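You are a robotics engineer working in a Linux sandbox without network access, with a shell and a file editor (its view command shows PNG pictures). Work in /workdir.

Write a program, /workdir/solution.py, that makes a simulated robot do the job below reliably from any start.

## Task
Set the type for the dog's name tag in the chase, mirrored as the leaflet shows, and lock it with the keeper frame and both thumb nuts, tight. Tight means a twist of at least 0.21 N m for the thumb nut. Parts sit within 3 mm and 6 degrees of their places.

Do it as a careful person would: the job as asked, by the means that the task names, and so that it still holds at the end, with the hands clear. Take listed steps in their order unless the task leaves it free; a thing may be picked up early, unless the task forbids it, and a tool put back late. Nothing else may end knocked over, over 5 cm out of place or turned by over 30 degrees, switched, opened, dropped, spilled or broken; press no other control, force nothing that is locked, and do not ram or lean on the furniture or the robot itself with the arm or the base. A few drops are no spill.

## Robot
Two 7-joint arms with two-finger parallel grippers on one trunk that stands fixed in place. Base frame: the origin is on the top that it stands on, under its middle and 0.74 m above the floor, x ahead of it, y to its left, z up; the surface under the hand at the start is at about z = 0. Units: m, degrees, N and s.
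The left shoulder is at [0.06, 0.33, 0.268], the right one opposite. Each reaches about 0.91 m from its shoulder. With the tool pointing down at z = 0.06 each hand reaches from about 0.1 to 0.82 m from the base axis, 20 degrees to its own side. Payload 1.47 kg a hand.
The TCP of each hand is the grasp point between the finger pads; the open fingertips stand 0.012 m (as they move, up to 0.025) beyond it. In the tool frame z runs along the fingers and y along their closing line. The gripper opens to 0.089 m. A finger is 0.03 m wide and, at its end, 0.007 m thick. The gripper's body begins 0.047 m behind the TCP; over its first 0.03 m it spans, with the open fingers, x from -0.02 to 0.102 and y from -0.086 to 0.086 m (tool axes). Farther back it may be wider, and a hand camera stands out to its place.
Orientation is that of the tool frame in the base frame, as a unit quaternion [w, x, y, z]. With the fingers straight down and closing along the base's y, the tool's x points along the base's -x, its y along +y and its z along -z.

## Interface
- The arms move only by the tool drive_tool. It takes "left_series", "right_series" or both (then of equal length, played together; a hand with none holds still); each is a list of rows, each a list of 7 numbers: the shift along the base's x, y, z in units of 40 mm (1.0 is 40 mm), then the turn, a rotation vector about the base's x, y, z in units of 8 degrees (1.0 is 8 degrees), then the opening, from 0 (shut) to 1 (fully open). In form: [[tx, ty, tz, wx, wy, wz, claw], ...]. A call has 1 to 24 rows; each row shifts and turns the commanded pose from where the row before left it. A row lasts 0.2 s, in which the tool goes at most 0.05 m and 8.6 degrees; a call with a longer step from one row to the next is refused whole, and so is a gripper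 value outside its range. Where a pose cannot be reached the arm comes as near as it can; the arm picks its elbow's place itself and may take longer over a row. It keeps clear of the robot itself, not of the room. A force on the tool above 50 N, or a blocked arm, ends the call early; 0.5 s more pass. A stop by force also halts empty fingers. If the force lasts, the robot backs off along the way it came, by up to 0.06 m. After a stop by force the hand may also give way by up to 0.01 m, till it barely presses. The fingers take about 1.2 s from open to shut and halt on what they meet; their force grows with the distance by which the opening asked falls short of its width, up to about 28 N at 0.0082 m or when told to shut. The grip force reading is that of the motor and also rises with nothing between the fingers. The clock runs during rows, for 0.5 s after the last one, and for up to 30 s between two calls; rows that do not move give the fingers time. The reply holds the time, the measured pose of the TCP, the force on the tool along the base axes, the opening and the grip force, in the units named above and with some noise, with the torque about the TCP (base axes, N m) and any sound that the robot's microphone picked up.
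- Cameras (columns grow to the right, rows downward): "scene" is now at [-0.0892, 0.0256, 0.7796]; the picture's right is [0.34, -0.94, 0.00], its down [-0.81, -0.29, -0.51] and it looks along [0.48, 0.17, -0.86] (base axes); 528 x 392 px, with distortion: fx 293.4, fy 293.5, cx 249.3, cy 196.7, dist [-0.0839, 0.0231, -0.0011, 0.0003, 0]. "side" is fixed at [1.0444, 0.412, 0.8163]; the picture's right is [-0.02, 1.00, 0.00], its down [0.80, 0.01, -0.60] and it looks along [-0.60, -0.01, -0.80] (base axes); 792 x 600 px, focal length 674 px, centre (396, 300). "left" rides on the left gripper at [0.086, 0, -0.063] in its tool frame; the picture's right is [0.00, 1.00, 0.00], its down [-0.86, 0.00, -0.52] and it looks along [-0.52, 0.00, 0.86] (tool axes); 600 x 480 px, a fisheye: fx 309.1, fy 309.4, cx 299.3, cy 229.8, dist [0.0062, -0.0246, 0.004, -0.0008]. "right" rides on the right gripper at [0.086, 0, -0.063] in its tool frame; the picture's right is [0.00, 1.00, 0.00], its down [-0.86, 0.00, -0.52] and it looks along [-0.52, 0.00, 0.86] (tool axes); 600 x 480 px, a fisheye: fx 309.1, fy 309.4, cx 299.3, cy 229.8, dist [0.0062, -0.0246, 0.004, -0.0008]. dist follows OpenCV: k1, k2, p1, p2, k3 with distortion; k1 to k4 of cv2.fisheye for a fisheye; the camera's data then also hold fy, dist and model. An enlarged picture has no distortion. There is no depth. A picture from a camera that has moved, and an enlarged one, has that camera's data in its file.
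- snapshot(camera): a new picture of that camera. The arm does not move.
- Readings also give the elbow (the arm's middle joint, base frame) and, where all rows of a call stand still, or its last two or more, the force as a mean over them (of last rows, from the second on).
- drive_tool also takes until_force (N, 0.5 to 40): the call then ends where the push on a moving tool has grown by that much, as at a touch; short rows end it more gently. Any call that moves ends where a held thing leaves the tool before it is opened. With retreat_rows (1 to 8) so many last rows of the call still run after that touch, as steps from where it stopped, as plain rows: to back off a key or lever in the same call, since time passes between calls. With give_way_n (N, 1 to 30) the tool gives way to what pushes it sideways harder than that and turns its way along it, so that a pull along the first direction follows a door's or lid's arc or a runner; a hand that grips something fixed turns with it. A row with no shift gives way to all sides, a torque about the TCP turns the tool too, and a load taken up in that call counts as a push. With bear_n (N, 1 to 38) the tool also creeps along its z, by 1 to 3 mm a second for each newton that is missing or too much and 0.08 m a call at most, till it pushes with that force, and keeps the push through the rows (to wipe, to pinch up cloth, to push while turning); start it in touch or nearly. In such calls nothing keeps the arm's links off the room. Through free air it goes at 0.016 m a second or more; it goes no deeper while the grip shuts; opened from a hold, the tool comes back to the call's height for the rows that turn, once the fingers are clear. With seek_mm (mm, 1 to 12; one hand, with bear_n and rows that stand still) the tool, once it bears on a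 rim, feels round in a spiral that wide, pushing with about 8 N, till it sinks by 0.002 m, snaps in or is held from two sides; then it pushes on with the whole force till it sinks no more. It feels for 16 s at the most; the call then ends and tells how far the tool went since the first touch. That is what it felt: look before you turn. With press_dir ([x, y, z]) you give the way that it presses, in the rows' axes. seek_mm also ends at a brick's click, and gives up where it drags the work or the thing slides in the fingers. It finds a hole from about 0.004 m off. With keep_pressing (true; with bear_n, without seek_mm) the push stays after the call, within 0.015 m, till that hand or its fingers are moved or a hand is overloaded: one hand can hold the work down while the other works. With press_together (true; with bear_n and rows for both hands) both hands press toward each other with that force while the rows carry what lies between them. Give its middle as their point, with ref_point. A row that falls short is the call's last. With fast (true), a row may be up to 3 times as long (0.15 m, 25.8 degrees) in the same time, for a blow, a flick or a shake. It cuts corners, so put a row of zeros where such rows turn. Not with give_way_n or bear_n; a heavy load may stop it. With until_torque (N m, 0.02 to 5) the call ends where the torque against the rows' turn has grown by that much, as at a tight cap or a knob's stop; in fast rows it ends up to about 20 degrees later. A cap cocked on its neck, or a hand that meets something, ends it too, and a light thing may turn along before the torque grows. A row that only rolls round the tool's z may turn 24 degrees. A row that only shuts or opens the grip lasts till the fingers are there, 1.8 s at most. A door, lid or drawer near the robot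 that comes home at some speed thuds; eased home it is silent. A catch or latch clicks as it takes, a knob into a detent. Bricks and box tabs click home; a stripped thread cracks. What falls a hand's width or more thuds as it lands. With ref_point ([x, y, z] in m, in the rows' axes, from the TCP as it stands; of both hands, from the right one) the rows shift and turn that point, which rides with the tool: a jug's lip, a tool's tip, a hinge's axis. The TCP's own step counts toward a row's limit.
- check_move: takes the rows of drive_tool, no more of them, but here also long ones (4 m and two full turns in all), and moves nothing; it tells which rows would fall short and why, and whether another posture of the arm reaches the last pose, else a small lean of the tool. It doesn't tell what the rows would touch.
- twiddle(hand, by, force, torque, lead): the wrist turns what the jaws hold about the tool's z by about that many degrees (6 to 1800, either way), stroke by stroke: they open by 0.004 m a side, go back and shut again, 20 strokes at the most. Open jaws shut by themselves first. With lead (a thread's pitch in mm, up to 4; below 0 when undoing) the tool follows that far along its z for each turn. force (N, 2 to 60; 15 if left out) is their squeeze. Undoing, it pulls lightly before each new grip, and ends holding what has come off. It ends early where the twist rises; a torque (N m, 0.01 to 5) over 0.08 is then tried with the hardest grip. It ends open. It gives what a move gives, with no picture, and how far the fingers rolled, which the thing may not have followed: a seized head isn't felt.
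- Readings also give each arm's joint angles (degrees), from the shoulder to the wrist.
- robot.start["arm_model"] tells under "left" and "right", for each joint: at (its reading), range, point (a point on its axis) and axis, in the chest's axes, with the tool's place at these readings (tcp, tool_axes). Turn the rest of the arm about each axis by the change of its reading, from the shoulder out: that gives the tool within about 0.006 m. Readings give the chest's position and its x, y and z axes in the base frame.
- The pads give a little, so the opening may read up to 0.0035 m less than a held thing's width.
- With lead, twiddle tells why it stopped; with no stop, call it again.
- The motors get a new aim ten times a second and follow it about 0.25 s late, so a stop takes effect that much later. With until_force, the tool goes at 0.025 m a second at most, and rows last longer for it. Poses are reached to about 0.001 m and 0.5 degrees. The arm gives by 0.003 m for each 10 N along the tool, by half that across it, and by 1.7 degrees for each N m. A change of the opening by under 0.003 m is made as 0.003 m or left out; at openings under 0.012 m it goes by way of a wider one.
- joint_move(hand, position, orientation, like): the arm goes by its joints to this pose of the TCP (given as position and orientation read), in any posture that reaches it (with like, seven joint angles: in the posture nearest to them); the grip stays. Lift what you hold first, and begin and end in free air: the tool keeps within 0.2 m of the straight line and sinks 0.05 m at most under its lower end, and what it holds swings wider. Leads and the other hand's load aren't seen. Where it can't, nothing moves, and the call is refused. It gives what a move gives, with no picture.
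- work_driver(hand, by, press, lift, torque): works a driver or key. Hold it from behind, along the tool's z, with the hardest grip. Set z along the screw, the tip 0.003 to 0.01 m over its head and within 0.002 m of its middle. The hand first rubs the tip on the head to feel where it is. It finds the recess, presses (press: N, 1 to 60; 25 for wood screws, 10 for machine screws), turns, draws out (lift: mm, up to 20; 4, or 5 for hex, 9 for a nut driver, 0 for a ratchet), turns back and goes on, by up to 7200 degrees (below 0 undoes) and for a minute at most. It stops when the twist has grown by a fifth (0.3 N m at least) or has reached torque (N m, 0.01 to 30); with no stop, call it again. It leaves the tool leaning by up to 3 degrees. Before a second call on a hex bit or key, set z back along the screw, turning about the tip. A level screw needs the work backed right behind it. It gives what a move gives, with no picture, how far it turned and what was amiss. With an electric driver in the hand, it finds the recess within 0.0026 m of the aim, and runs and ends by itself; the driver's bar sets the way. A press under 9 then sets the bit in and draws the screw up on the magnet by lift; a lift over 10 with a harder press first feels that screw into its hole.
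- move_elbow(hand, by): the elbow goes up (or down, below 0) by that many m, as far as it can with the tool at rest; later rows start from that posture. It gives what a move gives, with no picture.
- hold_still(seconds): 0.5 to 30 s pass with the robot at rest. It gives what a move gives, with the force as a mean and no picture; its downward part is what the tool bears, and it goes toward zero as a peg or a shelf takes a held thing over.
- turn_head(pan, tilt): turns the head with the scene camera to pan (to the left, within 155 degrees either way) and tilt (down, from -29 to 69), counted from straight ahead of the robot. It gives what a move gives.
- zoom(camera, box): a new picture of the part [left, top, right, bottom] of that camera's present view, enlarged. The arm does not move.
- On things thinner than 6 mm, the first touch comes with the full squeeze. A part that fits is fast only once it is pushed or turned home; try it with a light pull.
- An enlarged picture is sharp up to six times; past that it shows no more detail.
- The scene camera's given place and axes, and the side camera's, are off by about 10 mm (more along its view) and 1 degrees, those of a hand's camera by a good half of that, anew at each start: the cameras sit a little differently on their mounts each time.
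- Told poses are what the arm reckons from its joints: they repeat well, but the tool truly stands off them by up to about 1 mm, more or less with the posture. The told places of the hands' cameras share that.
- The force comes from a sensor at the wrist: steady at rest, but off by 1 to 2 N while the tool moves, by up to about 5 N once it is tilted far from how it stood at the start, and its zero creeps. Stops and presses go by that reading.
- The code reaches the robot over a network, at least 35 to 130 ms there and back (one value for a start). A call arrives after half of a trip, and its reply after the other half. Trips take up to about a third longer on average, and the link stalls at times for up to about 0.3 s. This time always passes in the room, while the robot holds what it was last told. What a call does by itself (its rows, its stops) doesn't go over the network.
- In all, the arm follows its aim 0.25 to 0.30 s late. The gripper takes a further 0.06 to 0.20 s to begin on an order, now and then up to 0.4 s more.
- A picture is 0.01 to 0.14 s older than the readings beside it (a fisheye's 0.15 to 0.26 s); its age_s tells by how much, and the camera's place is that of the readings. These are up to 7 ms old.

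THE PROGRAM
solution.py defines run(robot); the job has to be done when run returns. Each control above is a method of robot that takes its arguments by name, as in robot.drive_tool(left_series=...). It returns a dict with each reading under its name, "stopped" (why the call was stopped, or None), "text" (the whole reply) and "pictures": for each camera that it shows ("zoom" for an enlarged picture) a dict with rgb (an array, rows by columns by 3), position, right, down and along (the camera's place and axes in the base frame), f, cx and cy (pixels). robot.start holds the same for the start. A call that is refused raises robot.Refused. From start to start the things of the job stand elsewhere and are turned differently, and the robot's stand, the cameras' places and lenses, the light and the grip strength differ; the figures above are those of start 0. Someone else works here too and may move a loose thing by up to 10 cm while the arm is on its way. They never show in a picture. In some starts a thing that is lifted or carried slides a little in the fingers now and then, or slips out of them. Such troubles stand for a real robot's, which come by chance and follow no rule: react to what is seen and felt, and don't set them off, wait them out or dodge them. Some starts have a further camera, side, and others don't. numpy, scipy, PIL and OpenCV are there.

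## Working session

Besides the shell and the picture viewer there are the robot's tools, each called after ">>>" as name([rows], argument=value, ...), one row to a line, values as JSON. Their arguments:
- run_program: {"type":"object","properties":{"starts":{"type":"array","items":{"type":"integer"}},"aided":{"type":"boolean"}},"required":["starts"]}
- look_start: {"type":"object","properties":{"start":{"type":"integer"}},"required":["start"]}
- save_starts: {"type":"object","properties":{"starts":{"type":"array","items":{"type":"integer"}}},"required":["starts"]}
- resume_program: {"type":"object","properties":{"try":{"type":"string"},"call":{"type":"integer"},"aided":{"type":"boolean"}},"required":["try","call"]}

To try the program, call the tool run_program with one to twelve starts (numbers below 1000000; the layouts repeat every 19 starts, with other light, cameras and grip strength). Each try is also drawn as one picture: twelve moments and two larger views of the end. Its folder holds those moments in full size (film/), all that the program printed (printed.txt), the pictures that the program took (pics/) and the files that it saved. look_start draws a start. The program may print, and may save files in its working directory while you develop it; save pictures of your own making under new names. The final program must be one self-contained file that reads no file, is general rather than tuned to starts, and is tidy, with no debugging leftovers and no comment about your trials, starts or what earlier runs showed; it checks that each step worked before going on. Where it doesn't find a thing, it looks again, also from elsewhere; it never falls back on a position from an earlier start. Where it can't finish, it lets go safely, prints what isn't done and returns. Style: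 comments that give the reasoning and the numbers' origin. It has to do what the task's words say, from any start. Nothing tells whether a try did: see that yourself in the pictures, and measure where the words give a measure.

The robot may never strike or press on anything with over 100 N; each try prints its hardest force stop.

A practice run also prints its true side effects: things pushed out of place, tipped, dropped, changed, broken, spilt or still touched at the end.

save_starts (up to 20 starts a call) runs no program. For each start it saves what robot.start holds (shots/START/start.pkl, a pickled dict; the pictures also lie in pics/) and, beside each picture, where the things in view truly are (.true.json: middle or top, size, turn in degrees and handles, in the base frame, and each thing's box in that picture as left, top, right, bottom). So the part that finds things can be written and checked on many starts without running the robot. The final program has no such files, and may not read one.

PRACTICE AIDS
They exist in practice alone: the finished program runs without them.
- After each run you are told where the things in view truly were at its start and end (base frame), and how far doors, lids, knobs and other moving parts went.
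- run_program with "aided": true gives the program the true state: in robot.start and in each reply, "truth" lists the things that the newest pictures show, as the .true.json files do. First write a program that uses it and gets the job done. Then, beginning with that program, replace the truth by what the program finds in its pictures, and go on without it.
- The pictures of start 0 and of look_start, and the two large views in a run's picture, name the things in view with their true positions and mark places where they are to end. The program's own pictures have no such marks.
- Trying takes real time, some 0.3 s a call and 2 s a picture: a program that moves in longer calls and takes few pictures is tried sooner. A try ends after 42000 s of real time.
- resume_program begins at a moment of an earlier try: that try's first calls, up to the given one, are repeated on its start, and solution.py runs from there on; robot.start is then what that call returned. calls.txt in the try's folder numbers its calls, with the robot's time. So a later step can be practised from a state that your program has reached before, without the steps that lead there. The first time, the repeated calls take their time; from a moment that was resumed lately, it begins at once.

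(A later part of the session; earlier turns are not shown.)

>>> run_program(starts=[48,49,50,51,52,53,54,55])

```text
start 48: the program ran to its end; ended at 726 s after 560 calls; force stops 0; side effects: none; picture: runs/043_start48/film.png
truly, at the start (base frame, m): paw block middle [0.277, -0.056, 0.018], turned 119.0 degrees; letter m block middle [0.074, 0.136, 0.018], turned -34.0 degrees; letter a block middle [0.386, -0.079, 0.018], turned 162.0 degrees; letter p block middle [0.517, -0.208, 0.018], turned -34.0 degrees; letter l block middle [0.336, 0.05, 0.018], turned 132.0 degrees; letter e block middle [0.164, 0.023, 0.018], turned 180.0 degrees; bone block middle [0.111, 0.041, 0.018], turned 53.0 degrees; keeper frame middle [0.55, -0.363, 0.016], turned -32.0 degrees; thumb nut middle [0.372, -0.134, 0.007], turned -56.0 degrees; thumb nut middle [0.452, -0.137, 0.007], turned 118.0 degrees; leaflet middle [0.559, 0.059, 0.133], turned -47.0 degrees; frame rest middle [0.55, -0.363, 0.006], turned -32.0 degrees; letter t block middle [0.17, 0.081, 0.018], turned -43.0 degrees; leather name tag middle [0.249, 0.235, 0.002], turned -39.0 degrees
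truly, at the end (base frame, m): paw block middle [0.359, -0.243, 0.03], turned -45.0 degrees; letter m block middle [0.343, -0.227, 0.03], turned -45.0 degrees; letter a block middle [0.329, -0.213, 0.03], turned -45.0 degrees; letter p block middle [0.316, -0.2, 0.03], turned -45.0 degrees; letter l block middle [0.305, -0.189, 0.03], turned -45.0 degrees; letter e block middle [0.295, -0.179, 0.03], turned -45.0 degrees; bone block middle [0.281, -0.164, 0.03], turned -45.0 degrees; keeper frame middle [0.32, -0.203, 0.026], turned 135.0 degrees; thumb nut middle [0.249, -0.133, 0.037], turned -66.0 degrees; thumb nut middle [0.39, -0.274, 0.037], turned 100.0 degrees
bone: stopped (right hand): the held thing left the tool; the commanded pose is now the measured one
nut: the nut does not go into its place
DONE 10 []
real 904

start 49: the program ran to its end; ended at 1735 s after 1031 calls; force stops 0; side effects: none; picture: runs/043_start49/film.png
truly, at the start (base frame, m): paw block middle [0.23, 0.081, 0.018], turned -102.0 degrees; letter m block middle [0.204, -0.036, 0.018], turned -130.0 degrees; letter a block middle [0.173, 0.14, 0.018], turned -110.0 degrees; letter p block middle [0.339, -0.043, 0.018], turned -152.0 degrees; letter l block middle [0.111, 0.028, 0.018], turned 174.0 degrees; letter e block middle [0.115, -0.11, 0.018], turned 55.0 degrees; bone block middle [0.258, -0.023, 0.018], turned -66.0 degrees; keeper frame middle [0.608, -0.329, 0.016], turned -42.0 degrees; thumb nut middle [0.555, -0.439, 0.007], turned 5.0 degrees; thumb nut middle [0.398, -0.158, 0.007], turned -80.0 degrees; leaflet middle [0.508, 0.028, 0.133], turned -40.0 degrees; leather name tag middle [0.249, 0.235, 0.002], turned -39.0 degrees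; frame rest middle [0.608, -0.329, 0.006], turned -42.0 degrees; letter t block middle [0.17, 0.081, 0.018], turned -43.0 degrees
truly, at the end (base frame, m): paw block middle [0.358, -0.242, 0.03], turned -45.0 degrees; letter m block middle [0.343, -0.227, 0.03], turned -45.0 degrees; letter a block middle [0.329, -0.213, 0.03], turned -45.0 degrees; letter p block middle [0.316, -0.2, 0.03], turned -45.0 degrees; letter l block middle [0.306, -0.189, 0.03], turned -45.0 degrees; letter e block middle [0.295, -0.179, 0.03], turned -45.0 degrees; bone block middle [0.28, -0.165, 0.03], turned 135.0 degrees; keeper frame middle [0.32, -0.203, 0.026], turned 135.0 degrees; thumb nut middle [0.39, -0.274, 0.037], turned -51.0 degrees; thumb nut middle [0.249, -0.133, 0.037], turned -92.0 degrees
bone: stopped (left hand): the held thing left the tool; the commanded pose is now the measured one
bone: stopped (left hand): the held thing left the tool; the commanded pose is now the measured one
bone: the bone slipped out of the fingers
bone: the bone did not come up with the fingers
L: stopped in row 6 (left hand): the held thing left the tool; the commanded pose is now the measured one
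L: stopped in row 7 (left hand): the held thing left the tool; the commanded pose is now the measured one
L: stopped in row 5 (left hand): the held thing left the tool; the commanded pose is now the measured one
P: stopped (left hand): the held thing left the tool; the commanded pose is now the measured one
DONE 10 []
real 1929

start 50: the program ran to its end; ended at 869 s after 612 calls; force stops 0; side effects: none; picture: runs/043_start50/film.png
truly, at the start (base frame, m): paw block middle [0.314, -0.083, 0.018], turned 128.0 degrees; letter m block middle [0.395, -0.112, 0.018], turned 49.0 degrees; letter a block middle [0.235, -0.069, 0.018], turned 151.0 degrees; letter p block middle [0.253, -0.235, 0.018], turned -115.0 degrees; letter l block middle [0.274, 0.029, 0.018], turned -98.0 degrees; letter e block middle [0.131, -0.032, 0.018], turned -149.0 degrees; bone block middle [0.202, -0.183, 0.018], turned -129.0 degrees; keeper frame middle [0.647, -0.355, 0.016], turned -12.0 degrees; thumb nut middle [0.448, -0.226, 0.007], turned 42.0 degrees; thumb nut middle [0.45, -0.355, 0.007], turned -32.0 degrees; leaflet middle [0.575, 0.01, 0.133], turned -48.0 degrees; letter t block middle [0.17, 0.081, 0.018], turned -43.0 degrees; leather name tag middle [0.249, 0.235, 0.002], turned -39.0 degrees; frame rest middle [0.647, -0.355, 0.006], turned -12.0 degrees
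truly, at the end (base frame, m): paw block middle [0.359, -0.243, 0.03], turned -45.0 degrees; letter m block middle [0.344, -0.227, 0.03], turned -45.0 degrees; letter a block middle [0.329, -0.213, 0.03], turned -45.0 degrees; letter p block middle [0.316, -0.2, 0.03], turned -45.0 degrees; letter l block middle [0.306, -0.189, 0.03], turned -45.0 degrees; letter e block middle [0.295, -0.179, 0.03], turned -45.0 degrees; bone block middle [0.281, -0.164, 0.03], turned -45.0 degrees; keeper frame middle [0.32, -0.203, 0.026], turned -45.0 degrees; thumb nut middle [0.249, -0.133, 0.037], turned -149.0 degrees; thumb nut middle [0.39, -0.274, 0.037], turned -49.0 degrees
bone: stopped (left hand): the held thing left the tool; the commanded pose is now the measured one
E: stopped (left hand): the held thing left the tool; the commanded pose is now the measured one
DONE 10 []
real 1042

start 51: the program ran to its end; ended at 647 s after 492 calls; force stops 0; side effects: none; picture: runs/043_start51/film.png
truly, at the start (base frame, m): paw block middle [0.376, -0.14, 0.018], turned -155.0 degrees; letter m block middle [0.13, 0.129, 0.018], turned 21.0 degrees; letter a block middle [0.313, 0.087, 0.018], turned -161.0 degrees; letter p block middle [0.301, -0.08, 0.018], turned -89.0 degrees; letter l block middle [0.19, 0.124, 0.018], turned 94.0 degrees; letter e block middle [0.338, -0.053, 0.018], turned 172.0 degrees; bone block middle [0.195, -0.016, 0.018], turned 71.0 degrees; keeper frame middle [0.65, -0.287, 0.016], turned -39.0 degrees; thumb nut middle [0.487, -0.144, 0.007], turned -55.0 degrees; thumb nut middle [0.598, -0.479, 0.007], turned -156.0 degrees; leaflet middle [0.572, 0.046, 0.133], turned -48.0 degrees; leather name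 tag middle [0.249, 0.235, 0.002], turned -39.0 degrees; letter t block middle [0.17, 0.081, 0.018], turned -43.0 degrees
truly, at the end (base frame, m): paw block middle [0.359, -0.244, 0.03], turned -45.0 degrees; letter m block middle [0.343, -0.227, 0.03], turned -45.0 degrees; letter a block middle [0.329, -0.213, 0.03], turned -45.0 degrees; letter p block middle [0.317, -0.2, 0.03], turned -45.0 degrees; letter l block middle [0.306, -0.189, 0.03], turned -45.0 degrees; letter e block middle [0.295, -0.179, 0.03], turned -45.0 degrees; bone block middle [0.281, -0.165, 0.03], turned 135.0 degrees; keeper frame middle [0.32, -0.204, 0.026], turned 135.0 degrees; thumb nut middle [0.249, -0.133, 0.037], turned -106.0 degrees; thumb nut middle [0.39, -0.274, 0.037], turned 145.0 degrees
DONE 10 []
real 764

start 52: the program ran to its end; ended at 704 s after 520 calls; force stops 0; side effects: none; picture: runs/043_start52/film.png
truly, at the start (base frame, m): paw block middle [0.629, 0.009, 0.018], turned 146.0 degrees; letter m block middle [0.287, -0.213, 0.018], turned -44.0 degrees; letter a block middle [0.341, -0.154, 0.018], turned 176.0 degrees; letter p block middle [0.459, 0.01, 0.018], turned -25.0 degrees; letter l block middle [0.522, -0.119, 0.018], turned -11.0 degrees; letter e block middle [0.413, -0.081, 0.018], turned -167.0 degrees; bone block middle [0.494, 0.133, 0.018], turned 3.0 degrees; keeper frame middle [0.82, 0.032, 0.016], turned 6.0 degrees; thumb nut middle [0.545, 0.021, 0.007], turned -156.0 degrees; thumb nut middle [0.892, -0.189, 0.007], turned 109.0 degrees; letter t block middle [0.313, 0.027, 0.018], turned 2.0 degrees; leather name tag middle [0.26, 0.192, 0.002], turned 6.0 degrees
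truly, at the end (base frame, m): paw block middle [0.676, -0.068, 0.03], turned 0.0 degrees; letter m block middle [0.653, -0.068, 0.03], turned 0.0 degrees; letter a block middle [0.633, -0.068, 0.03], turned 0.0 degrees; letter p block middle [0.615, -0.068, 0.03], turned 0.0 degrees; letter l block middle [0.6, -0.068, 0.03], turned 0.0 degrees; letter e block middle [0.585, -0.068, 0.03], turned 0.0 degrees; bone block middle [0.565, -0.068, 0.03], turned 0.0 degrees; keeper frame middle [0.621, -0.068, 0.026], turned 0.0 degrees; thumb nut middle [0.52, -0.068, 0.037], turned -163.0 degrees; thumb nut middle [0.72, -0.068, 0.037], turned 156.0 degrees
DONE 10 []
real 833

start 53: the program ran to its end; ended at 633 s after 488 calls; force stops 0; side effects: none; picture: runs/043_start53/film.png
truly, at the start (base frame, m): paw block middle [0.108, -0.185, 0.018], turned -173.0 degrees; letter m block middle [0.219, -0.086, 0.018], turned 151.0 degrees; letter a block middle [0.115, 0.084, 0.018], turned 26.0 degrees; letter p block middle [0.204, -0.19, 0.018], turned -68.0 degrees; letter l block middle [0.256, 0.147, 0.018], turned -47.0 degrees; letter e block middle [0.024, -0.099, 0.018], turned 123.0 degrees; bone block middle [0.151, 0.154, 0.018], turned 22.0 degrees; keeper frame middle [0.53, -0.268, 0.016], turned -65.0 degrees; thumb nut middle [0.284, -0.303, 0.007], turned 44.0 degrees; thumb nut middle [0.748, -0.27, 0.007], turned 113.0 degrees; leaflet middle [0.578, 0.005, 0.133], turned -49.0 degrees; frame rest middle [0.53, -0.268, 0.006], turned -65.0 degrees; leather name tag middle [0.249, 0.235, 0.002], turned -39.0 degrees; letter t block middle [0.17, 0.081, 0.018], turned -43.0 degrees
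truly, at the end (base frame, m): paw block middle [0.36, -0.243, 0.03], turned -44.0 degrees; letter m block middle [0.343, -0.227, 0.03], turned -45.0 degrees; letter a block middle [0.329, -0.213, 0.03], turned -45.0 degrees; letter p block middle [0.317, -0.2, 0.03], turned -45.0 degrees; letter l block middle [0.306, -0.189, 0.03], turned -45.0 degrees; letter e block middle [0.295, -0.179, 0.03], turned -45.0 degrees; bone block middle [0.281, -0.164, 0.03], turned 135.0 degrees; keeper frame middle [0.32, -0.203, 0.026], turned 135.0 degrees; thumb nut middle [0.249, -0.133, 0.037], turned -7.0 degrees; thumb nut middle [0.39, -0.274, 0.037], turned 54.0 degrees
DONE 10 []
real 780

start 54: the program ran to its end; ended at 1243 s after 831 calls; force stops 0; side effects: none; picture: runs/043_start54/film.png
truly, at the start (base frame, m): paw block middle [0.334, -0.08, 0.018], turned -127.0 degrees; letter m block middle [0.188, 0.018, 0.018], turned 21.0 degrees; letter a block middle [0.235, -0.062, 0.018], turned 70.0 degrees; letter p block middle [-0.028, 0.112, 0.018], turned -116.0 degrees; letter l block middle [0.296, -0.144, 0.018], turned 33.0 degrees; letter e block middle [0.005, -0.173, 0.018], turned 108.0 degrees; bone block middle [0.12, 0.03, 0.018], turned -150.0 degrees; keeper frame middle [0.561, -0.331, 0.016], turned -53.0 degrees; thumb nut middle [0.427, -0.139, 0.007], turned -132.0 degrees; thumb nut middle [0.404, -0.234, 0.007], turned -164.0 degrees; leaflet middle [0.492, 0.054, 0.133], turned -39.0 degrees; frame rest middle [0.561, -0.331, 0.006], turned -53.0 degrees
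truly, at the end (base frame, m): paw block middle [0.289, -0.243, 0.03], turned -46.0 degrees; letter m block middle [0.273, -0.227, 0.03], turned -45.0 degrees; letter a block middle [0.258, -0.213, 0.03], turned -45.0 degrees; letter p block middle [0.246, -0.2, 0.03], turned -45.0 degrees; letter l block middle [0.235, -0.189, 0.03], turned -45.0 degrees; letter e block middle [0.224, -0.179, 0.03], turned -45.0 degrees; bone block middle [0.21, -0.164, 0.03], turned 135.0 degrees; keeper frame middle [0.249, -0.204, 0.026], turned 135.0 degrees; thumb nut middle [0.319, -0.274, 0.037], turned 171.0 degrees; thumb nut middle [0.179, -0.133, 0.037], turned 145.0 degrees
bone: stopped (left hand): the held thing left the tool; the commanded pose is now the measured one
E: it found no way there; nothing moved
E: it found no way there; nothing moved
paw: stopped (left hand): the held thing left the tool; the commanded pose is now the measured one
paw: stopped in row 5 (left hand): the held thing left the tool; the commanded pose is now the measured one
DONE 10 []
real 1454

start 55: the program ran to its end; ended at 623 s after 496 calls; force stops 0; side effects: none; picture: runs/043_start55/film.png
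truly, at the start (base frame, m): paw block middle [0.222, -0.176, 0.018], turned 34.0 degrees; letter m block middle [0.395, -0.338, 0.018], turned -167.0 degrees; letter a block middle [0.129, -0.116, 0.018], turned -49.0 degrees; letter p block middle [0.285, -0.077, 0.018], turned 86.0 degrees; letter l block middle [0.182, -0.021, 0.018], turned 1.0 degrees; letter e block middle [0.148, 0.144, 0.018], turned 74.0 degrees; bone block middle [0.15, 0.025, 0.018], turned -91.0 degrees; keeper frame middle [0.609, -0.402, 0.016], turned -57.0 degrees; thumb nut middle [0.49, -0.288, 0.007], turned -134.0 degrees; thumb nut middle [0.28, -0.28, 0.007], turned 62.0 degrees; leaflet middle [0.524, 0.021, 0.133], turned -38.0 degrees; frame rest middle [0.609, -0.402, 0.006], turned -57.0 degrees; letter t block middle [0.17, 0.081, 0.018], turned -43.0 degrees; leather name tag middle [0.249, 0.235, 0.002], turned -39.0 degrees
truly, at the end (base frame, m): paw block middle [0.359, -0.243, 0.03], turned -45.0 degrees; letter m block middle [0.343, -0.227, 0.03], turned -45.0 degrees; letter a block middle [0.329, -0.213, 0.03], turned -45.0 degrees; letter p block middle [0.317, -0.2, 0.03], turned -45.0 degrees; letter l block middle [0.306, -0.189, 0.03], turned -45.0 degrees; letter e block middle [0.295, -0.179, 0.03], turned -45.0 degrees; bone block middle [0.281, -0.164, 0.03], turned 135.0 degrees; keeper frame middle [0.32, -0.203, 0.026], turned 135.0 degrees; thumb nut middle [0.39, -0.274, 0.037], turned -151.0 degrees; thumb nut middle [0.249, -0.133, 0.037], turned 51.0 degrees
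DONE 10 []
real 758
```

```bash
cd /workdir; grep -v "tracked\|chase (\|stroke\| stud \|ways" runs/043_start49/say.txt | sed -n 3,125p | cut -c1-190
```

```text
[116 61s L3] bone left [ 0.    0.   38.57  0.   -0.   -1.   21.7 ] 21 True (281.7 -163.3 12.5 -45.0) [0. 0. 1.]
[118 65s L4]   at grasp (258.3 -23.6 0.0 -65.6) (258.3 -24.1 1.1 -65.6) 0.98
[121 68s L5]   gripped 22.1 (-0.4 -0.1 0.2 -0.0) 0.94
[123 72s L5]   STOP joint_move stopped (left hand): the held thing left the tool; the commanded pose is now the measured one
[123 72s L5]   TROUBLE stopped (left hand): the held thing left the tool; the commanded pose is now the measured one
[123 72s L5] ADV 0  
[124 74s L5]   recover 0.0 (282.6 -152.2 113.8 -47.2)
[135 91s L8]   votes [314.   -78.35   6.  ] 0.4343385819884667
[147 104s L14]   on its foot 0.65 False
[147 104s L14]   suspect [314.   -78.35   6.  ] [316.03 -86.08  12.07] [ 0.97  0.23 -0.06] [315.46 -86.65  11.11] [0.98 0.21 0.  ] 533 0.47 0.79
[147 104s L14]   suspect [314.   -78.35   6.  ] [316.24 -86.13  11.76] [ 0.97  0.22 -0.03] [315.46 -86.65  11.12] [0.98 0.21 0.  ] 534 0.47 0.79
[147 104s L14]   suspect [314.   -78.35   6.  ] [315.98 -86.59  11.04] [ 0.98  0.2  -0.07] [315.46 -86.64  11.12] [0.98 0.21 0.  ] 532 0.47 0.79
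[147 104s L14] ADV 0  doubt
[147 104s L14] ADV 0  
[152 144s L14] bone left [-18.86  -0.    12.8    1.     0.    -0.    25.7 ] 111 False (239.6 -276.8 12.5 -45.0) [ 0.71 -0.71  0.  ]
[154 149s L14]   gripped 26.0 25.7
[159 160s L14]   down True [ 0.56 -0.46 -0.88] [ 0.  -0.2 -1.7]
[161 164s L14] ADV 0 lost 
[172 181s L17]   votes [ 254.86 -287.74    6.  ] 0.7340193602812896
[187 204s L23]   on its foot 0.65 False
[187 204s L23]   suspect [ 254.86 -287.74    6.  ] [ 253.   -289.51   11.49] [ 0.71 -0.71 -0.01] [ 252.69 -289.47   10.69] [ 0.71 -0.7   0.  ] 995 0.85 0.7
[187 204s L23]   suspect [ 254.86 -287.74    6.  ] [ 252.93 -289.65   11.29] [ 0.72 -0.7  -0.  ] [ 252.69 -289.47   10.69] [ 0.71 -0.7   0.  ] 995 0.85 0.72
[187 204s L23]   suspect [ 254.86 -287.74    6.  ] [ 253.16 -289.59   12.58] [ 0.7  -0.72 -0.05] [ 252.69 -289.47   10.69] [ 0.71 -0.7   0.  ] 995 0.85 0.72
[187 204s L23] ADV 0  
[193 233s L23] bone right [-20.9    0.    36.57   0.93  -0.    -0.37  21.7 ] 45 False (476.3 -202.4 0.0 135.0) [0. 0. 1.]
[195 238s L23]   gripped 22.1 21.7
[200 251s L23]   down True [-0.23 -0.04  3.78] [-1.7  0.8  1.9]
[202 254s L23] ADV 0  
[209 264s L25] bone left [ 0.    0.   38.57  0.   -0.   -1.   21.7 ] 21 True (281.7 -163.3 12.5 -45.0) [0. 0. 1.]
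[211 268s L26]   at grasp (477.9 -203.0 0.0 -45.9) (477.6 -203.4 -0.0 -45.9) 1.0
[214 270s L27]   gripped 22.1 (0.0 0.1 -0.5 0.2) 0.99
[216 274s L27]   STOP joint_move stopped (left hand): the held thing left the tool; the commanded pose is now the measured one
[216 274s L27]   TROUBLE stopped (left hand): the held thing left the tool; the commanded pose is now the measured one
[216 274s L27] ADV 0  
[217 276s L27]   recover 0.0 (283.4 -164.5 113.6 -45.2)
[229 295s L30]   votes [ 289.76 -170.92   27.  ] 0.9064088417149476
[241 308s L36]   on its foot 0.65 False
[241 308s L36]   suspect [ 289.76 -170.92   27.  ] [ 287.41 -171.37   26.46] [-0.68  0.73 -0.05] [ 288.13 -171.93   27.65] [-0.69  0.73 -0.03] 811 0.68 0.76
[241 308s L36]   suspect [ 289.76 -170.92   27.  ] [ 287.04 -171.     25.93] [-0.71  0.7  -0.01] [ 288.13 -171.92   27.65] [-0.68  0.73 -0.02] 811 0.68 0.75
[241 308s L36]   suspect [ 289.76 -170.92   27.  ] [ 287.24 -171.35   25.91] [-0.7   0.71 -0.03] [ 288.13 -171.92   27.65] [-0.68  0.73 -0.02] 810 0.67 0.75
[241 308s L36] ADV 0  doubt
[247 344s L36] bone left [21.42  5.44 17.8  -0.87 -0.5   0.   35.6 ] 150 False (255.5 -292.7 12.5 -135.0) [-0.71  0.71 -0.  ]
[249 349s L36]   gripped 35.7 35.6
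[255 361s L36]   down True [ 0.13 -0.12 -1.69] [ 0.4 -0.5 -0.5]
[257 364s L36] ADV 0 lost doubt
[268 382s L39]   votes [ 245.15 -278.12    6.  ] 0.70512215562835
[283 406s L45]   on its foot 0.65 False
[283 406s L45]   suspect [ 245.15 -278.12    6.  ] [ 243.9  -278.73   11.35] [-0.67  0.74 -0.02] [ 244.34 -279.57   10.41] [-0.71  0.7  -0.02] 838 0.73 0.71
[283 406s L45]   suspect [ 245.15 -278.12    6.  ] [ 243.98 -278.51   11.74] [-0.68  0.73 -0.02] [ 244.34 -279.57   10.41] [-0.71  0.7  -0.02] 838 0.73 0.71
[283 406s L45]   suspect [ 245.15 -278.12    6.  ] [ 244.02 -278.49   11.74] [-0.7   0.71 -0.01] [ 244.34 -279.57   10.41] [-0.71  0.7  -0.02] 838 0.73 0.71
[283 406s L45] ADV 0  doubt
[283 406s L45] ADV 0  
[287 430s L45] bone left [-20.9    0.    36.57   0.93  -0.    -0.37  21.7 ] 48 False (476.3 -202.4 0.0 -15.0) [0. 0. 1.]
[289 436s L45]   gripped 22.1 21.7
[295 448s L45]   STOP drive_tool stopped in row 2 (left hand): the held thing left the tool; the commanded pose is now the measured one
[295 448s L45]   down True [-0.77 -0.49 30.92] [ 0.5 -0.1 -0.4]
[295 448s L45]   TROUBLE the bone slipped out of the fingers
[295 448s L45] ADV 0  
[296 450s L45]   recover 0.0 (455.4 -197.5 67.6 -14.8)
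[308 469s L48]   votes [ 515.53 -222.01    6.  ] 0.8897287402083933
[321 483s L54]   on its foot 0.65 False
[321 483s L54]   suspect [ 515.53 -222.01    6.  ] [ 520.48 -223.69   11.94] [ 0.85 -0.53  0.01] [ 519.19 -223.26   11.37] [ 0.86 -0.51 -0.02] 991 0.82 0.68
[321 483s L54]   suspect [ 515.53 -222.01    6.  ] [ 520.47 -223.53   12.21] [ 0.85 -0.53  0.  ] [ 519.19 -223.25   11.36] [ 0.86 -0.51 -0.02] 991 0.82 0.68
[321 483s L54]   suspect [ 515.53 -222.01    6.  ] [ 520.27 -223.77   11.5 ] [ 0.87 -0.5   0.01] [ 519.19 -223.26   11.37] [ 0.86 -0.51 -0.02] 991 0.82 0.68
[321 483s L54] ADV 0  doubt
[321 483s L54] ADV 0  
[325 520s L54] bone right [-18.86   0.    -3.2    1.    -0.    -0.    25.7 ] 111 False (317.3 -354.5 12.5 -45.0) [ 0.71 -0.71  0.  ]
[327 526s L54]   gripped 0.0 25.7
[328 528s L54]   TROUBLE the bone did not come up with the fingers
[328 528s L54] ADV 0  
[329 529s L54]   recover 0.0 (501.7 -212.6 92.0 -30.7)
[340 548s L57]   votes [ 438.81 -195.11    6.  ] 0.8894428293553895
[352 562s L63]   on its foot 0.65 False
[352 562s L63]   suspect [ 438.81 -195.11    6.  ] [ 441.29 -196.74   11.39] [ 0.82 -0.58  0.01] [ 440.43 -196.68   11.51] [ 0.82 -0.57 -0.01] 661 0.54 0.69
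[352 562s L63]   suspect [ 438.81 -195.11    6.  ] [ 440.81 -196.74   11.58] [ 0.81 -0.58 -0.02] [ 440.43 -196.68   11.51] [ 0.82 -0.57 -0.01] 661 0.54 0.69
[352 562s L63]   suspect [ 438.81 -195.11    6.  ] [ 441.3  -196.84   11.95] [ 0.83 -0.56  0.01] [ 440.43 -196.68   11.51] [ 0.82 -0.57 -0.01] 661 0.54 0.69
[352 562s L63] ADV 0  doubt
[352 562s L63] ADV 0  
[356 588s L63] bone right [-20.9    0.    36.57   0.93  -0.    -0.37  21.7 ] 44 False (281.8 -319.0 0.0 105.0) [0. 0. 1.]
[358 594s L63]   gripped 22.1 21.7
[364 608s L63]   down True [ 0.25 -0.25 -0.39] [-1.2 -0.2  0.3]
[366 611s L63] ADV 0  
[374 623s L65] bone left [ 0.    0.   38.57  0.   -0.   -1.   21.7 ] 21 True (281.7 -163.3 12.5 -45.0) [0. 0. 1.]
[376 627s L66]   at grasp (283.0 -320.3 0.0 -74.4) (282.7 -321.0 1.3 -74.4) 0.98
[379 630s L67]   gripped 22.1 (0.2 0.0 -0.0 0.0) 0.89
[391 642s L73]   in True (-0.1 -0.4 1.2 -0.4) [-0.72  2.79  4.83]
[392 644s L73]   slid True (1.0 -0.4 2.1 -0.2)
[395 647s L74]   set bone (0.6 -0.3 0.0 -0.3) 1.0
[395 647s L74] ADV 1  
[400 651s L76] E left [ 9.35  0.   38.57  0.   -0.   -1.   21.7 ] 33 True (296.0 -177.6 12.5 -45.0) [0. 0. 1.]
[402 655s L77]   at grasp (115.4 -109.0 0.0 54.9) (115.7 -108.5 1.2 55.1) 0.87
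[405 658s L78]   gripped 22.1 (0.4 0.0 -0.4 0.1) 0.88
[417 672s L84]   in True (0.1 0.0 1.5 0.2) [-1.19  1.73  5.75]
[418 674s L84]   slid False (0.3 0.2 2.2 0.1)
[421 677s L85]   set E (0.4 -0.0 0.0 0.3) 1.0
[421 677s L85] ADV 2  
[426 682s L87] L left [-8.29 -0.   40.97  0.26  0.   -0.97 21.7 ] 10 False (243.0 -280.1 0.0 -45.0) [0. 0. 1.]
[428 688s L88]   at grasp (112.0 27.6 0.0 174.1) (112.6 27.4 0.7 174.5) 0.79
[431 691s L89]   gripped 22.1 (-0.0 0.3 0.6 -0.0) 0.76
[436 704s L89]   down True [ 0.45 -0.7   1.17] [ 0.2 -0.1 -0.3]
[438 707s L89] ADV 2  
[443 712s L91] L left [10.1   0.   38.57  0.   -0.   -1.   21.7 ] 23 True (306.4 -188.1 12.5 -45.0) [0. 0. 1.]
[445 716s L92]   at grasp (245.2 -282.7 0.0 -44.7) (245.9 -283.2 1.6 -44.8) 0.99
[448 719s L93]   gripped 22.1 (0.7 0.2 0.4 0.3) 0.85
[449 720s L93]   STOP drive_tool stopped in row 6 (left hand): the held thing left the tool; the commanded pose is now the measured one
[449 720s L93]   TROUBLE stopped in row 6 (left hand): the held thing left the tool; the commanded pose is now the measured one
[449 720s L93] ADV 2  
[450 722s L93]   recover 0.0 (253.7 -290.9 102.2 -44.5)
[463 744s L96]   votes [ 260.95 -285.81    6.  ] 0.21337946678693576
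[478 768s L102]   on its foot 0.65 False
[478 768s L102]   suspect [ 260.95 -285.81    6.  ] [ 262.5  -295.72    7.14] [ 0.74 -0.67 -0.04] [ 261.93 -295.33    4.56] [ 0.75 -0.66 -0.02] 952 0.9 0.73
[478 768s L102]   suspect [ 260.95 -285.81    6.  ] [ 262.62 -295.47    8.64] [ 0.72 -0.69 -0.02] [ 261.94 -295.34    4.56] [ 0.75 -0.67 -0.02] 952 0.9 0.71
[478 768s L102]   suspect [ 260.95 -285.81    6.  ] [ 260.71 -294.45    5.66] [-0.79  0.62  0.  ] [ 261.93 -295.33    4.56] [ 0.75 -0.66 -0.02] 952 0.9 0.73
[478 768s L102] ADV 2  doubt
[483 792s L103]   set bone (1.1 -1.1 -0.0 -0.1) 1.0
[484 792s L104]   set E (1.4 -0.8 0.0 0.4) 1.0
[484 792s L104] ADV 2  
[490 816s L104] L left [21.86 -0.   -3.2  -1.    0.    0.   25.7 ] 128 False (207.5 -244.6 7.0 135.0) [-0.71  0.71 -0.  ]
[492 822s L104]   gripped 26.0 25.7
[497 834s L104]   down True [ 0.5  -0.46 -0.74] [-0.1 -0.1 -0.3]
[499 837s L104] ADV 2 lost 
[510 855s L107]   votes [ 189.01 -226.16    6.  ] 0.4876027263989986
[524 877s L111]   REFUSED joint_move it found no way there; nothing moved {'position': [0.189, -0.226, 0.125], 'orientation': [-0.0, -0.5, 0.866, -0.0], 'like': [76.942, 25.26, 0.0, 100.787,
```

```bash
cd /workdir && grep -c ADV runs/043*/say.txt; grep -h REFUSED runs/043*/say.txt | cut -c1-260; grep -v "tracked\|chase (\|stroke\| stud \|ways\|suspect" runs/043_start54/say.txt | sed -n 20,52p | cut -c1-170; grep -B32 -A12 "nut does not go" runs/043_start48/say.txt | cut -c1-150
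```

```text
runs/043_start48/say.txt:15
runs/043_start49/say.txt:46
runs/043_start50/say.txt:20
runs/043_start51/say.txt:11
runs/043_start52/say.txt:13
runs/043_start53/say.txt:11
runs/043_start54/say.txt:31
runs/043_start55/say.txt:11
[524 877s L111]   REFUSED joint_move it found no way there; nothing moved {'position': [0.189, -0.226, 0.125], 'orientation': [-0.0, -0.5, 0.866, -0.0], 'like': [76.942, 25.26, 0.0, 100.787, -0.003, 53.947, -43.071]}
[526 878s L111]   REFUSED joint_move it found no way there; nothing moved {'position': [0.189, -0.226, 0.125], 'orientation': [-0.0, -0.5, 0.866, -0.0], 'like': [76.942, 25.26, 0.0, 100.787, -0.003, 53.947, -43.071]}
[528 879s L111]   REFUSED joint_move it found no way there; nothing moved {'position': [0.189, -0.226, 0.125], 'orientation': [-0.0, -0.5, 0.866, -0.0], 'like': [76.942, 25.26, 0.0, 100.787, -0.003, 53.947, -43.071]}
[557 942s L116]   REFUSED joint_move it found no way there; nothing moved {'position': [0.174, -0.262, 0.125], 'orientation': [0.0, 0.259, 0.966, -0.0], 'like': [79.146, 31.241, 0.0, 91.419, -0.003, 57.333, -130.867]}
[559 944s L116]   REFUSED joint_move it found no way there; nothing moved {'position': [0.174, -0.262, 0.125], 'orientation': [0.0, 0.259, 0.966, -0.0], 'like': [79.146, 31.241, 0.0, 91.419, -0.003, 57.333, -130.867]}
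[561 945s L116]   REFUSED joint_move it found no way there; nothing moved {'position': [0.174, -0.262, 0.125], 'orientation': [0.0, 0.259, 0.966, -0.0], 'like': [79.146, 31.241, 0.0, 91.419, -0.003, 57.333, -130.867]}
[234 296s L34]   REFUSED joint_move it found no way there; nothing moved {'position': [0.005, -0.164, 0.101], 'orientation': [0.0, 0.588, 0.809, -0.0], 'like': [96.351, 14.873, 0.0, 120.678, 0.005, 44.442, -155.669]}
[236 299s L34]   REFUSED joint_move it found no way there; nothing moved {'position': [0.005, -0.164, 0.101], 'orientation': [0.0, 0.588, 0.809, -0.0], 'like': [96.351, 14.873, 0.0, 120.678, 0.005, 44.442, -155.669]}
[238 300s L34]   REFUSED joint_move it found no way there; nothing moved {'position': [0.005, -0.164, 0.101], 'orientation': [0.0, 0.588, 0.809, -0.0], 'like': [96.351, 14.873, 0.0, 120.678, 0.005, 44.442, -155.669]}
[239 300s L34]   REFUSED joint_move it found no way there; nothing moved {'position': [0.005, -0.164, 0.101], 'orientation': [0.0, 0.809, -0.588, 0.0], 'like': [96.351, 14.873, 0.0, 120.678, 0.005, 44.442, 24.331]}
[240 300s L34]   REFUSED joint_move it found no way there; nothing moved {'position': [0.02, -0.159, 0.104], 'orientation': [-0.001, -0.366, 0.93, 0.002], 'like': [90.875, 13.586, 3.85, 121.739, -0.948, 44.871, -41.734]}
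[241 300s L34]   REFUSED joint_move it found no way there; nothing moved {'position': [0.027, -0.157, 0.107], 'orientation': [-0.002, -0.091, 0.996, 0.002], 'like': [88.138, 12.943, 5.775, 122.27, -1.424, 45.086, -74.767]}
[254 318s L38]   REFUSED joint_move it found no way there; nothing moved {'position': [0.206, -0.21, 0.13], 'orientation': [0.0, -0.007, 1.0, -0.0], 'like': [74.879, 22.89, 0.0, 103.461, 0.003, 53.642, -104.3]}
[255 318s L38]   REFUSED joint_move it found no way there; nothing moved {'position': [0.106, -0.195, 0.115], 'orientation': [-0.12, -0.066, 0.99, -0.025], 'like': [77.839, 17.945, 2.65, 114.631, 18.102, 47.371, -104.3]}
[257 320s L38]   REFUSED joint_move it found no way there; nothing moved {'position': [0.106, -0.195, 0.115], 'orientation': [-0.12, -0.066, 0.99, -0.025], 'like': [77.839, 17.945, 2.65, 114.631, 18.102, 47.371, -104.3]}
[283 365s L43]   REFUSED joint_move it found no way there; nothing moved {'position': [0.205, -0.211, 0.13], 'orientation': [0.0, -0.009, 1.0, -0.0], 'like': [74.997, 22.89, 0.0, 103.461, 0.003, 53.642, -104.0]}
[284 365s L43]   REFUSED joint_move it found no way there; nothing moved {'position': [0.106, -0.194, 0.115], 'orientation': [-0.12, -0.068, 0.99, -0.024], 'like': [77.948, 17.895, 2.55, 114.581, 18.052, 47.621, -104.0]}
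[286 366s L43]   REFUSED joint_move it found no way there; nothing moved {'position': [0.106, -0.194, 0.115], 'orientation': [-0.12, -0.068, 0.99, -0.024], 'like': [77.948, 17.895, 2.55, 114.581, 18.052, 47.621, -104.0]}
[312 410s L48]   REFUSED joint_move it found no way there; nothing moved {'position': [0.21, -0.209, 0.13], 'orientation': [0.0, -0.004, 1.0, -0.0], 'like': [74.488, 22.89, 0.0, 103.461, 0.003, 53.642, -105.1]}
[186 208s L23] ADV 0  
[192 238s L23] bone left [ -0.   -22.33  28.03   0.     0.93  -0.37  24.6 ] 54 False (521.4 -164.9 0.0 -75.0) [0. 0. 1.]
[194 244s L23]   gripped 24.8 24.6
[201 260s L23]   down True [ 0.19 -0.64  4.52] [ 1.6 -1.   1. ]
[203 262s L23] ADV 0  
[211 270s L25] bone left [ 0.    0.   38.57  0.   -0.   -1.   21.7 ] 26 True (210.1 -164.9 11.9 -45.0) [0. 0. 1.]
[213 274s L26]   at grasp (520.0 -165.5 0.0 -74.7) (520.0 -165.4 -0.2 -74.8) 0.99
[216 277s L27]   gripped 22.0 (-0.6 -0.0 -0.4 0.1) 1.0
[228 290s L33]   in False (0.7 -0.8 -0.1 0.1) [-0.17  1.31  3.74]
[229 292s L33]   slid True (0.0 -0.6 -0.3 0.1)
[232 294s L34]   set bone (0.2 -0.6 0.0 0.1) 1.0
[232 294s L34] ADV 1  
[234 296s L34]   REFUSED joint_move it found no way there; nothing moved {'position': [0.005, -0.164, 0.101], 'orientation': [0.0, 0.588, 0.809, -0.0], 'like': [96.351, 1
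[236 299s L34]   REFUSED joint_move it found no way there; nothing moved {'position': [0.005, -0.164, 0.101], 'orientation': [0.0, 0.588, 0.809, -0.0], 'like': [96.351, 1
[238 300s L34]   REFUSED joint_move it found no way there; nothing moved {'position': [0.005, -0.164, 0.101], 'orientation': [0.0, 0.588, 0.809, -0.0], 'like': [96.351, 1
[239 300s L34]   REFUSED joint_move it found no way there; nothing moved {'position': [0.005, -0.164, 0.101], 'orientation': [0.0, 0.809, -0.588, 0.0], 'like': [96.351, 1
[240 300s L34]   REFUSED joint_move it found no way there; nothing moved {'position': [0.02, -0.159, 0.104], 'orientation': [-0.001, -0.366, 0.93, 0.002], 'like': [90.875
[241 300s L34]   REFUSED joint_move it found no way there; nothing moved {'position': [0.027, -0.157, 0.107], 'orientation': [-0.002, -0.091, 0.996, 0.002], 'like': [88.1
[247 307s L36] E left [-0.   -2.36 41.68  0.    0.42 -0.91 15.1 ] 12 False (365.9 -165.0 0.0 -45.0) [0. 0. 1.]
[249 314s L37]   at grasp (4.1 -173.3 0.0 107.6) (4.2 -173.5 0.1 107.8) 1.0
[252 316s L38]   gripped 15.2 (-0.0 -0.1 0.6 0.3) 1.0
[254 318s L38]   REFUSED joint_move it found no way there; nothing moved {'position': [0.206, -0.21, 0.13], 'orientation': [0.0, -0.007, 1.0, -0.0], 'like': [74.879, 22.8
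[255 318s L38]   REFUSED joint_move it found no way there; nothing moved {'position': [0.106, -0.195, 0.115], 'orientation': [-0.12, -0.066, 0.99, -0.025], 'like': [77.83
[257 320s L38]   REFUSED joint_move it found no way there; nothing moved {'position': [0.106, -0.195, 0.115], 'orientation': [-0.12, -0.066, 0.99, -0.025], 'like': [77.83
[257 320s L38] ADV 1  
[258 322s L38]   recover 15.2 (64.5 -181.8 109.0 -168.1)
[262 330s L38]   down True [-0.03  0.13  0.06] [-1.  -0.2  0.2]
[269 341s L39]   set bone (0.3 -0.9 -0.0 -0.1) 1.0
[269 341s L39] ADV 1  
[276 353s L41] E left [-0.   -2.36 41.68  0.    0.42 -0.91 15.1 ] 12 False (365.9 -165.0 0.0 -45.0) [0. 0. 1.]
[278 360s L42]   at grasp (3.9 -173.0 0.0 107.4) (3.9 -173.0 0.2 107.5) 1.0
[281 363s L43]   gripped 15.2 (-0.2 -0.0 0.1 0.3) 1.0
[283 365s L43]   REFUSED joint_move it found no way there; nothing moved {'position': [0.205, -0.211, 0.13], 'orientation': [0.0, -0.009, 1.0, -0.0], 'like': [74.997, 22.
[404 463s L116]   stroke (-0.2 0.2 12.1 -148.2) 0.12 False 134 [ 0.02  0.03 -0.03]
[409 476s L117]   stroke (-0.0 0.3 11.2 -149.4) 0.12 False 133 [-0.05  0.01 -0.03]
[414 488s L118]   stroke (-0.1 -0.1 10.4 -151.2) 0.12 False 133 [-0.02  0.06 -0.03]
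[419 500s L119]   stroke (-0.3 0.2 9.9 -153.1) 0.12 False 134 [-0.03  0.01  0.01]
[424 511s L120]   stroke (-0.2 0.2 8.9 -154.3) 0.12 True 91 [-0.09  0.    0.  ]
[429 522s L121]   stroke (-0.2 0.2 8.3 -148.9) 0.4 True -79 [-0.04  0.06  0.  ]
[431 523s L122]   tight True (-0.5 0.0 8.3 -148.9)
[432 525s L122] ADV 9  
[439 533s L124] nut left [ 0.    0.   27.76  0.   -0.   -1.   28.  ] 15 True (391.0 -273.7 30.3 -4.9) [0. 0. 1.]
[441 538s L125]   at grasp (452.6 -136.6 0.0 0.0) (452.4 -136.6 -0.1 0.0) 1.0
[444 541s L126]   gripped 28.1 (-0.0 0.1 0.1 -0.0) 1.0
[449 547s L127]   stud (391.3 -274.8 22.3 -44.9) 0.85
[451 548s L128]   stud (391.6 -274.2 22.3 -44.9) 1.0
[451 548s L128]   stud (392.7 -274.5 23.9 -44.9) 0.99
[453 551s L129]   tracked [ 0.   -0.05  0.01 -0.    0.   -0.  ] 0.98
[455 553s L130]   tracked [-0.   -0.05  0.03 -0.    0.   -0.  ] 0.98
[455 553s L130]   in True (0.4 -0.2 3.7 0.2) [ 0.8 -0.6  1. ]
[458 555s L131]   tracked [ 0.   -0.05  0.04 -0.   -0.   -0.  ] 0.98
[460 557s L132]   tracked [ 0.   -0.04  0.06 -0.   -0.   -0.  ] 0.98
[460 557s L132]   in True (0.4 -0.1 3.6 -0.2) [0.7 0.  1. ]
[463 560s L133]   tracked [ 0.   -0.05  0.05 -0.   -0.   -0.  ] 0.98
[465 562s L134]   tracked [ 0.   -0.05  0.07  0.   -0.    0.  ] 0.98
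[465 562s L134]   in True (0.0 1.0 3.5 0.1) [1.  0.1 0.9]
[468 564s L135]   tracked [ 0.   -0.05  0.07  0.   -0.    0.  ] 0.98
[470 566s L136]   tracked [-0.   -0.05  0.09  0.   -0.    0.  ] 1.0
[470 566s L136]   in True (1.2 -0.1 3.7 0.1) [ 0.6 -0.1  0.9]
[473 569s L137]   tracked [-0.   -0.05  0.09  0.   -0.    0.  ] 1.0
[475 571s L138]   tracked [ 0.   -0.05  0.12 -0.    0.    0.  ] 1.0
[475 571s L138]   in True (-0.4 -1.3 3.5 0.1) [0.6 0.3 1. ]
[478 574s L139]   tracked [-0.   -0.05  0.12  0.   -0.    0.  ] 0.98
[480 576s L140]   tracked [ 0.   -0.05  0.16 -0.    0.    0.  ] 1.0
[480 576s L140]   in True (0.9 -0.9 3.3 0.1) [0.3 0.3 1. ]
[481 577s L140]   TROUBLE the nut does not go into its place
[481 577s L140] ADV 9  
[482 579s L140]   recover 28.1 (393.4 -275.3 78.0 -4.8)
[487 588s L140]   down True [ 0.95 -0.85 -0.18] [0.4 0.3 1.1]
[489 591s L140] ADV 9  
[493 593s L142] nut left [ 0.    0.   27.76  0.   -0.   -1.   28.  ] 15 True (391.0 -273.7 30.3 -4.9) [0. 0. 1.]
[495 597s L143]   at grasp (453.4 -137.1 0.0 0.0) (453.4 -137.1 0.3 0.0) 1.0
[498 600s L144]   gripped 28.1 (0.1 -0.0 -0.6 -0.1) 1.0
[503 606s L145]   stud (391.7 -273.7 22.3 -44.9) 0.88
[505 608s L146]   stud (391.6 -274.3 22.3 -44.9) 1.0
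[505 608s L146]   stud (390.2 -274.0 20.4 -44.9) 0.99
[507 610s L147]   tracked [-0.    0.01 -0.04  0.    0.   -0.  ] 0.98
[509 612s L148]   tracked [ 0.    0.02 -0.33 -0.    0.    0.  ] 0.98
```

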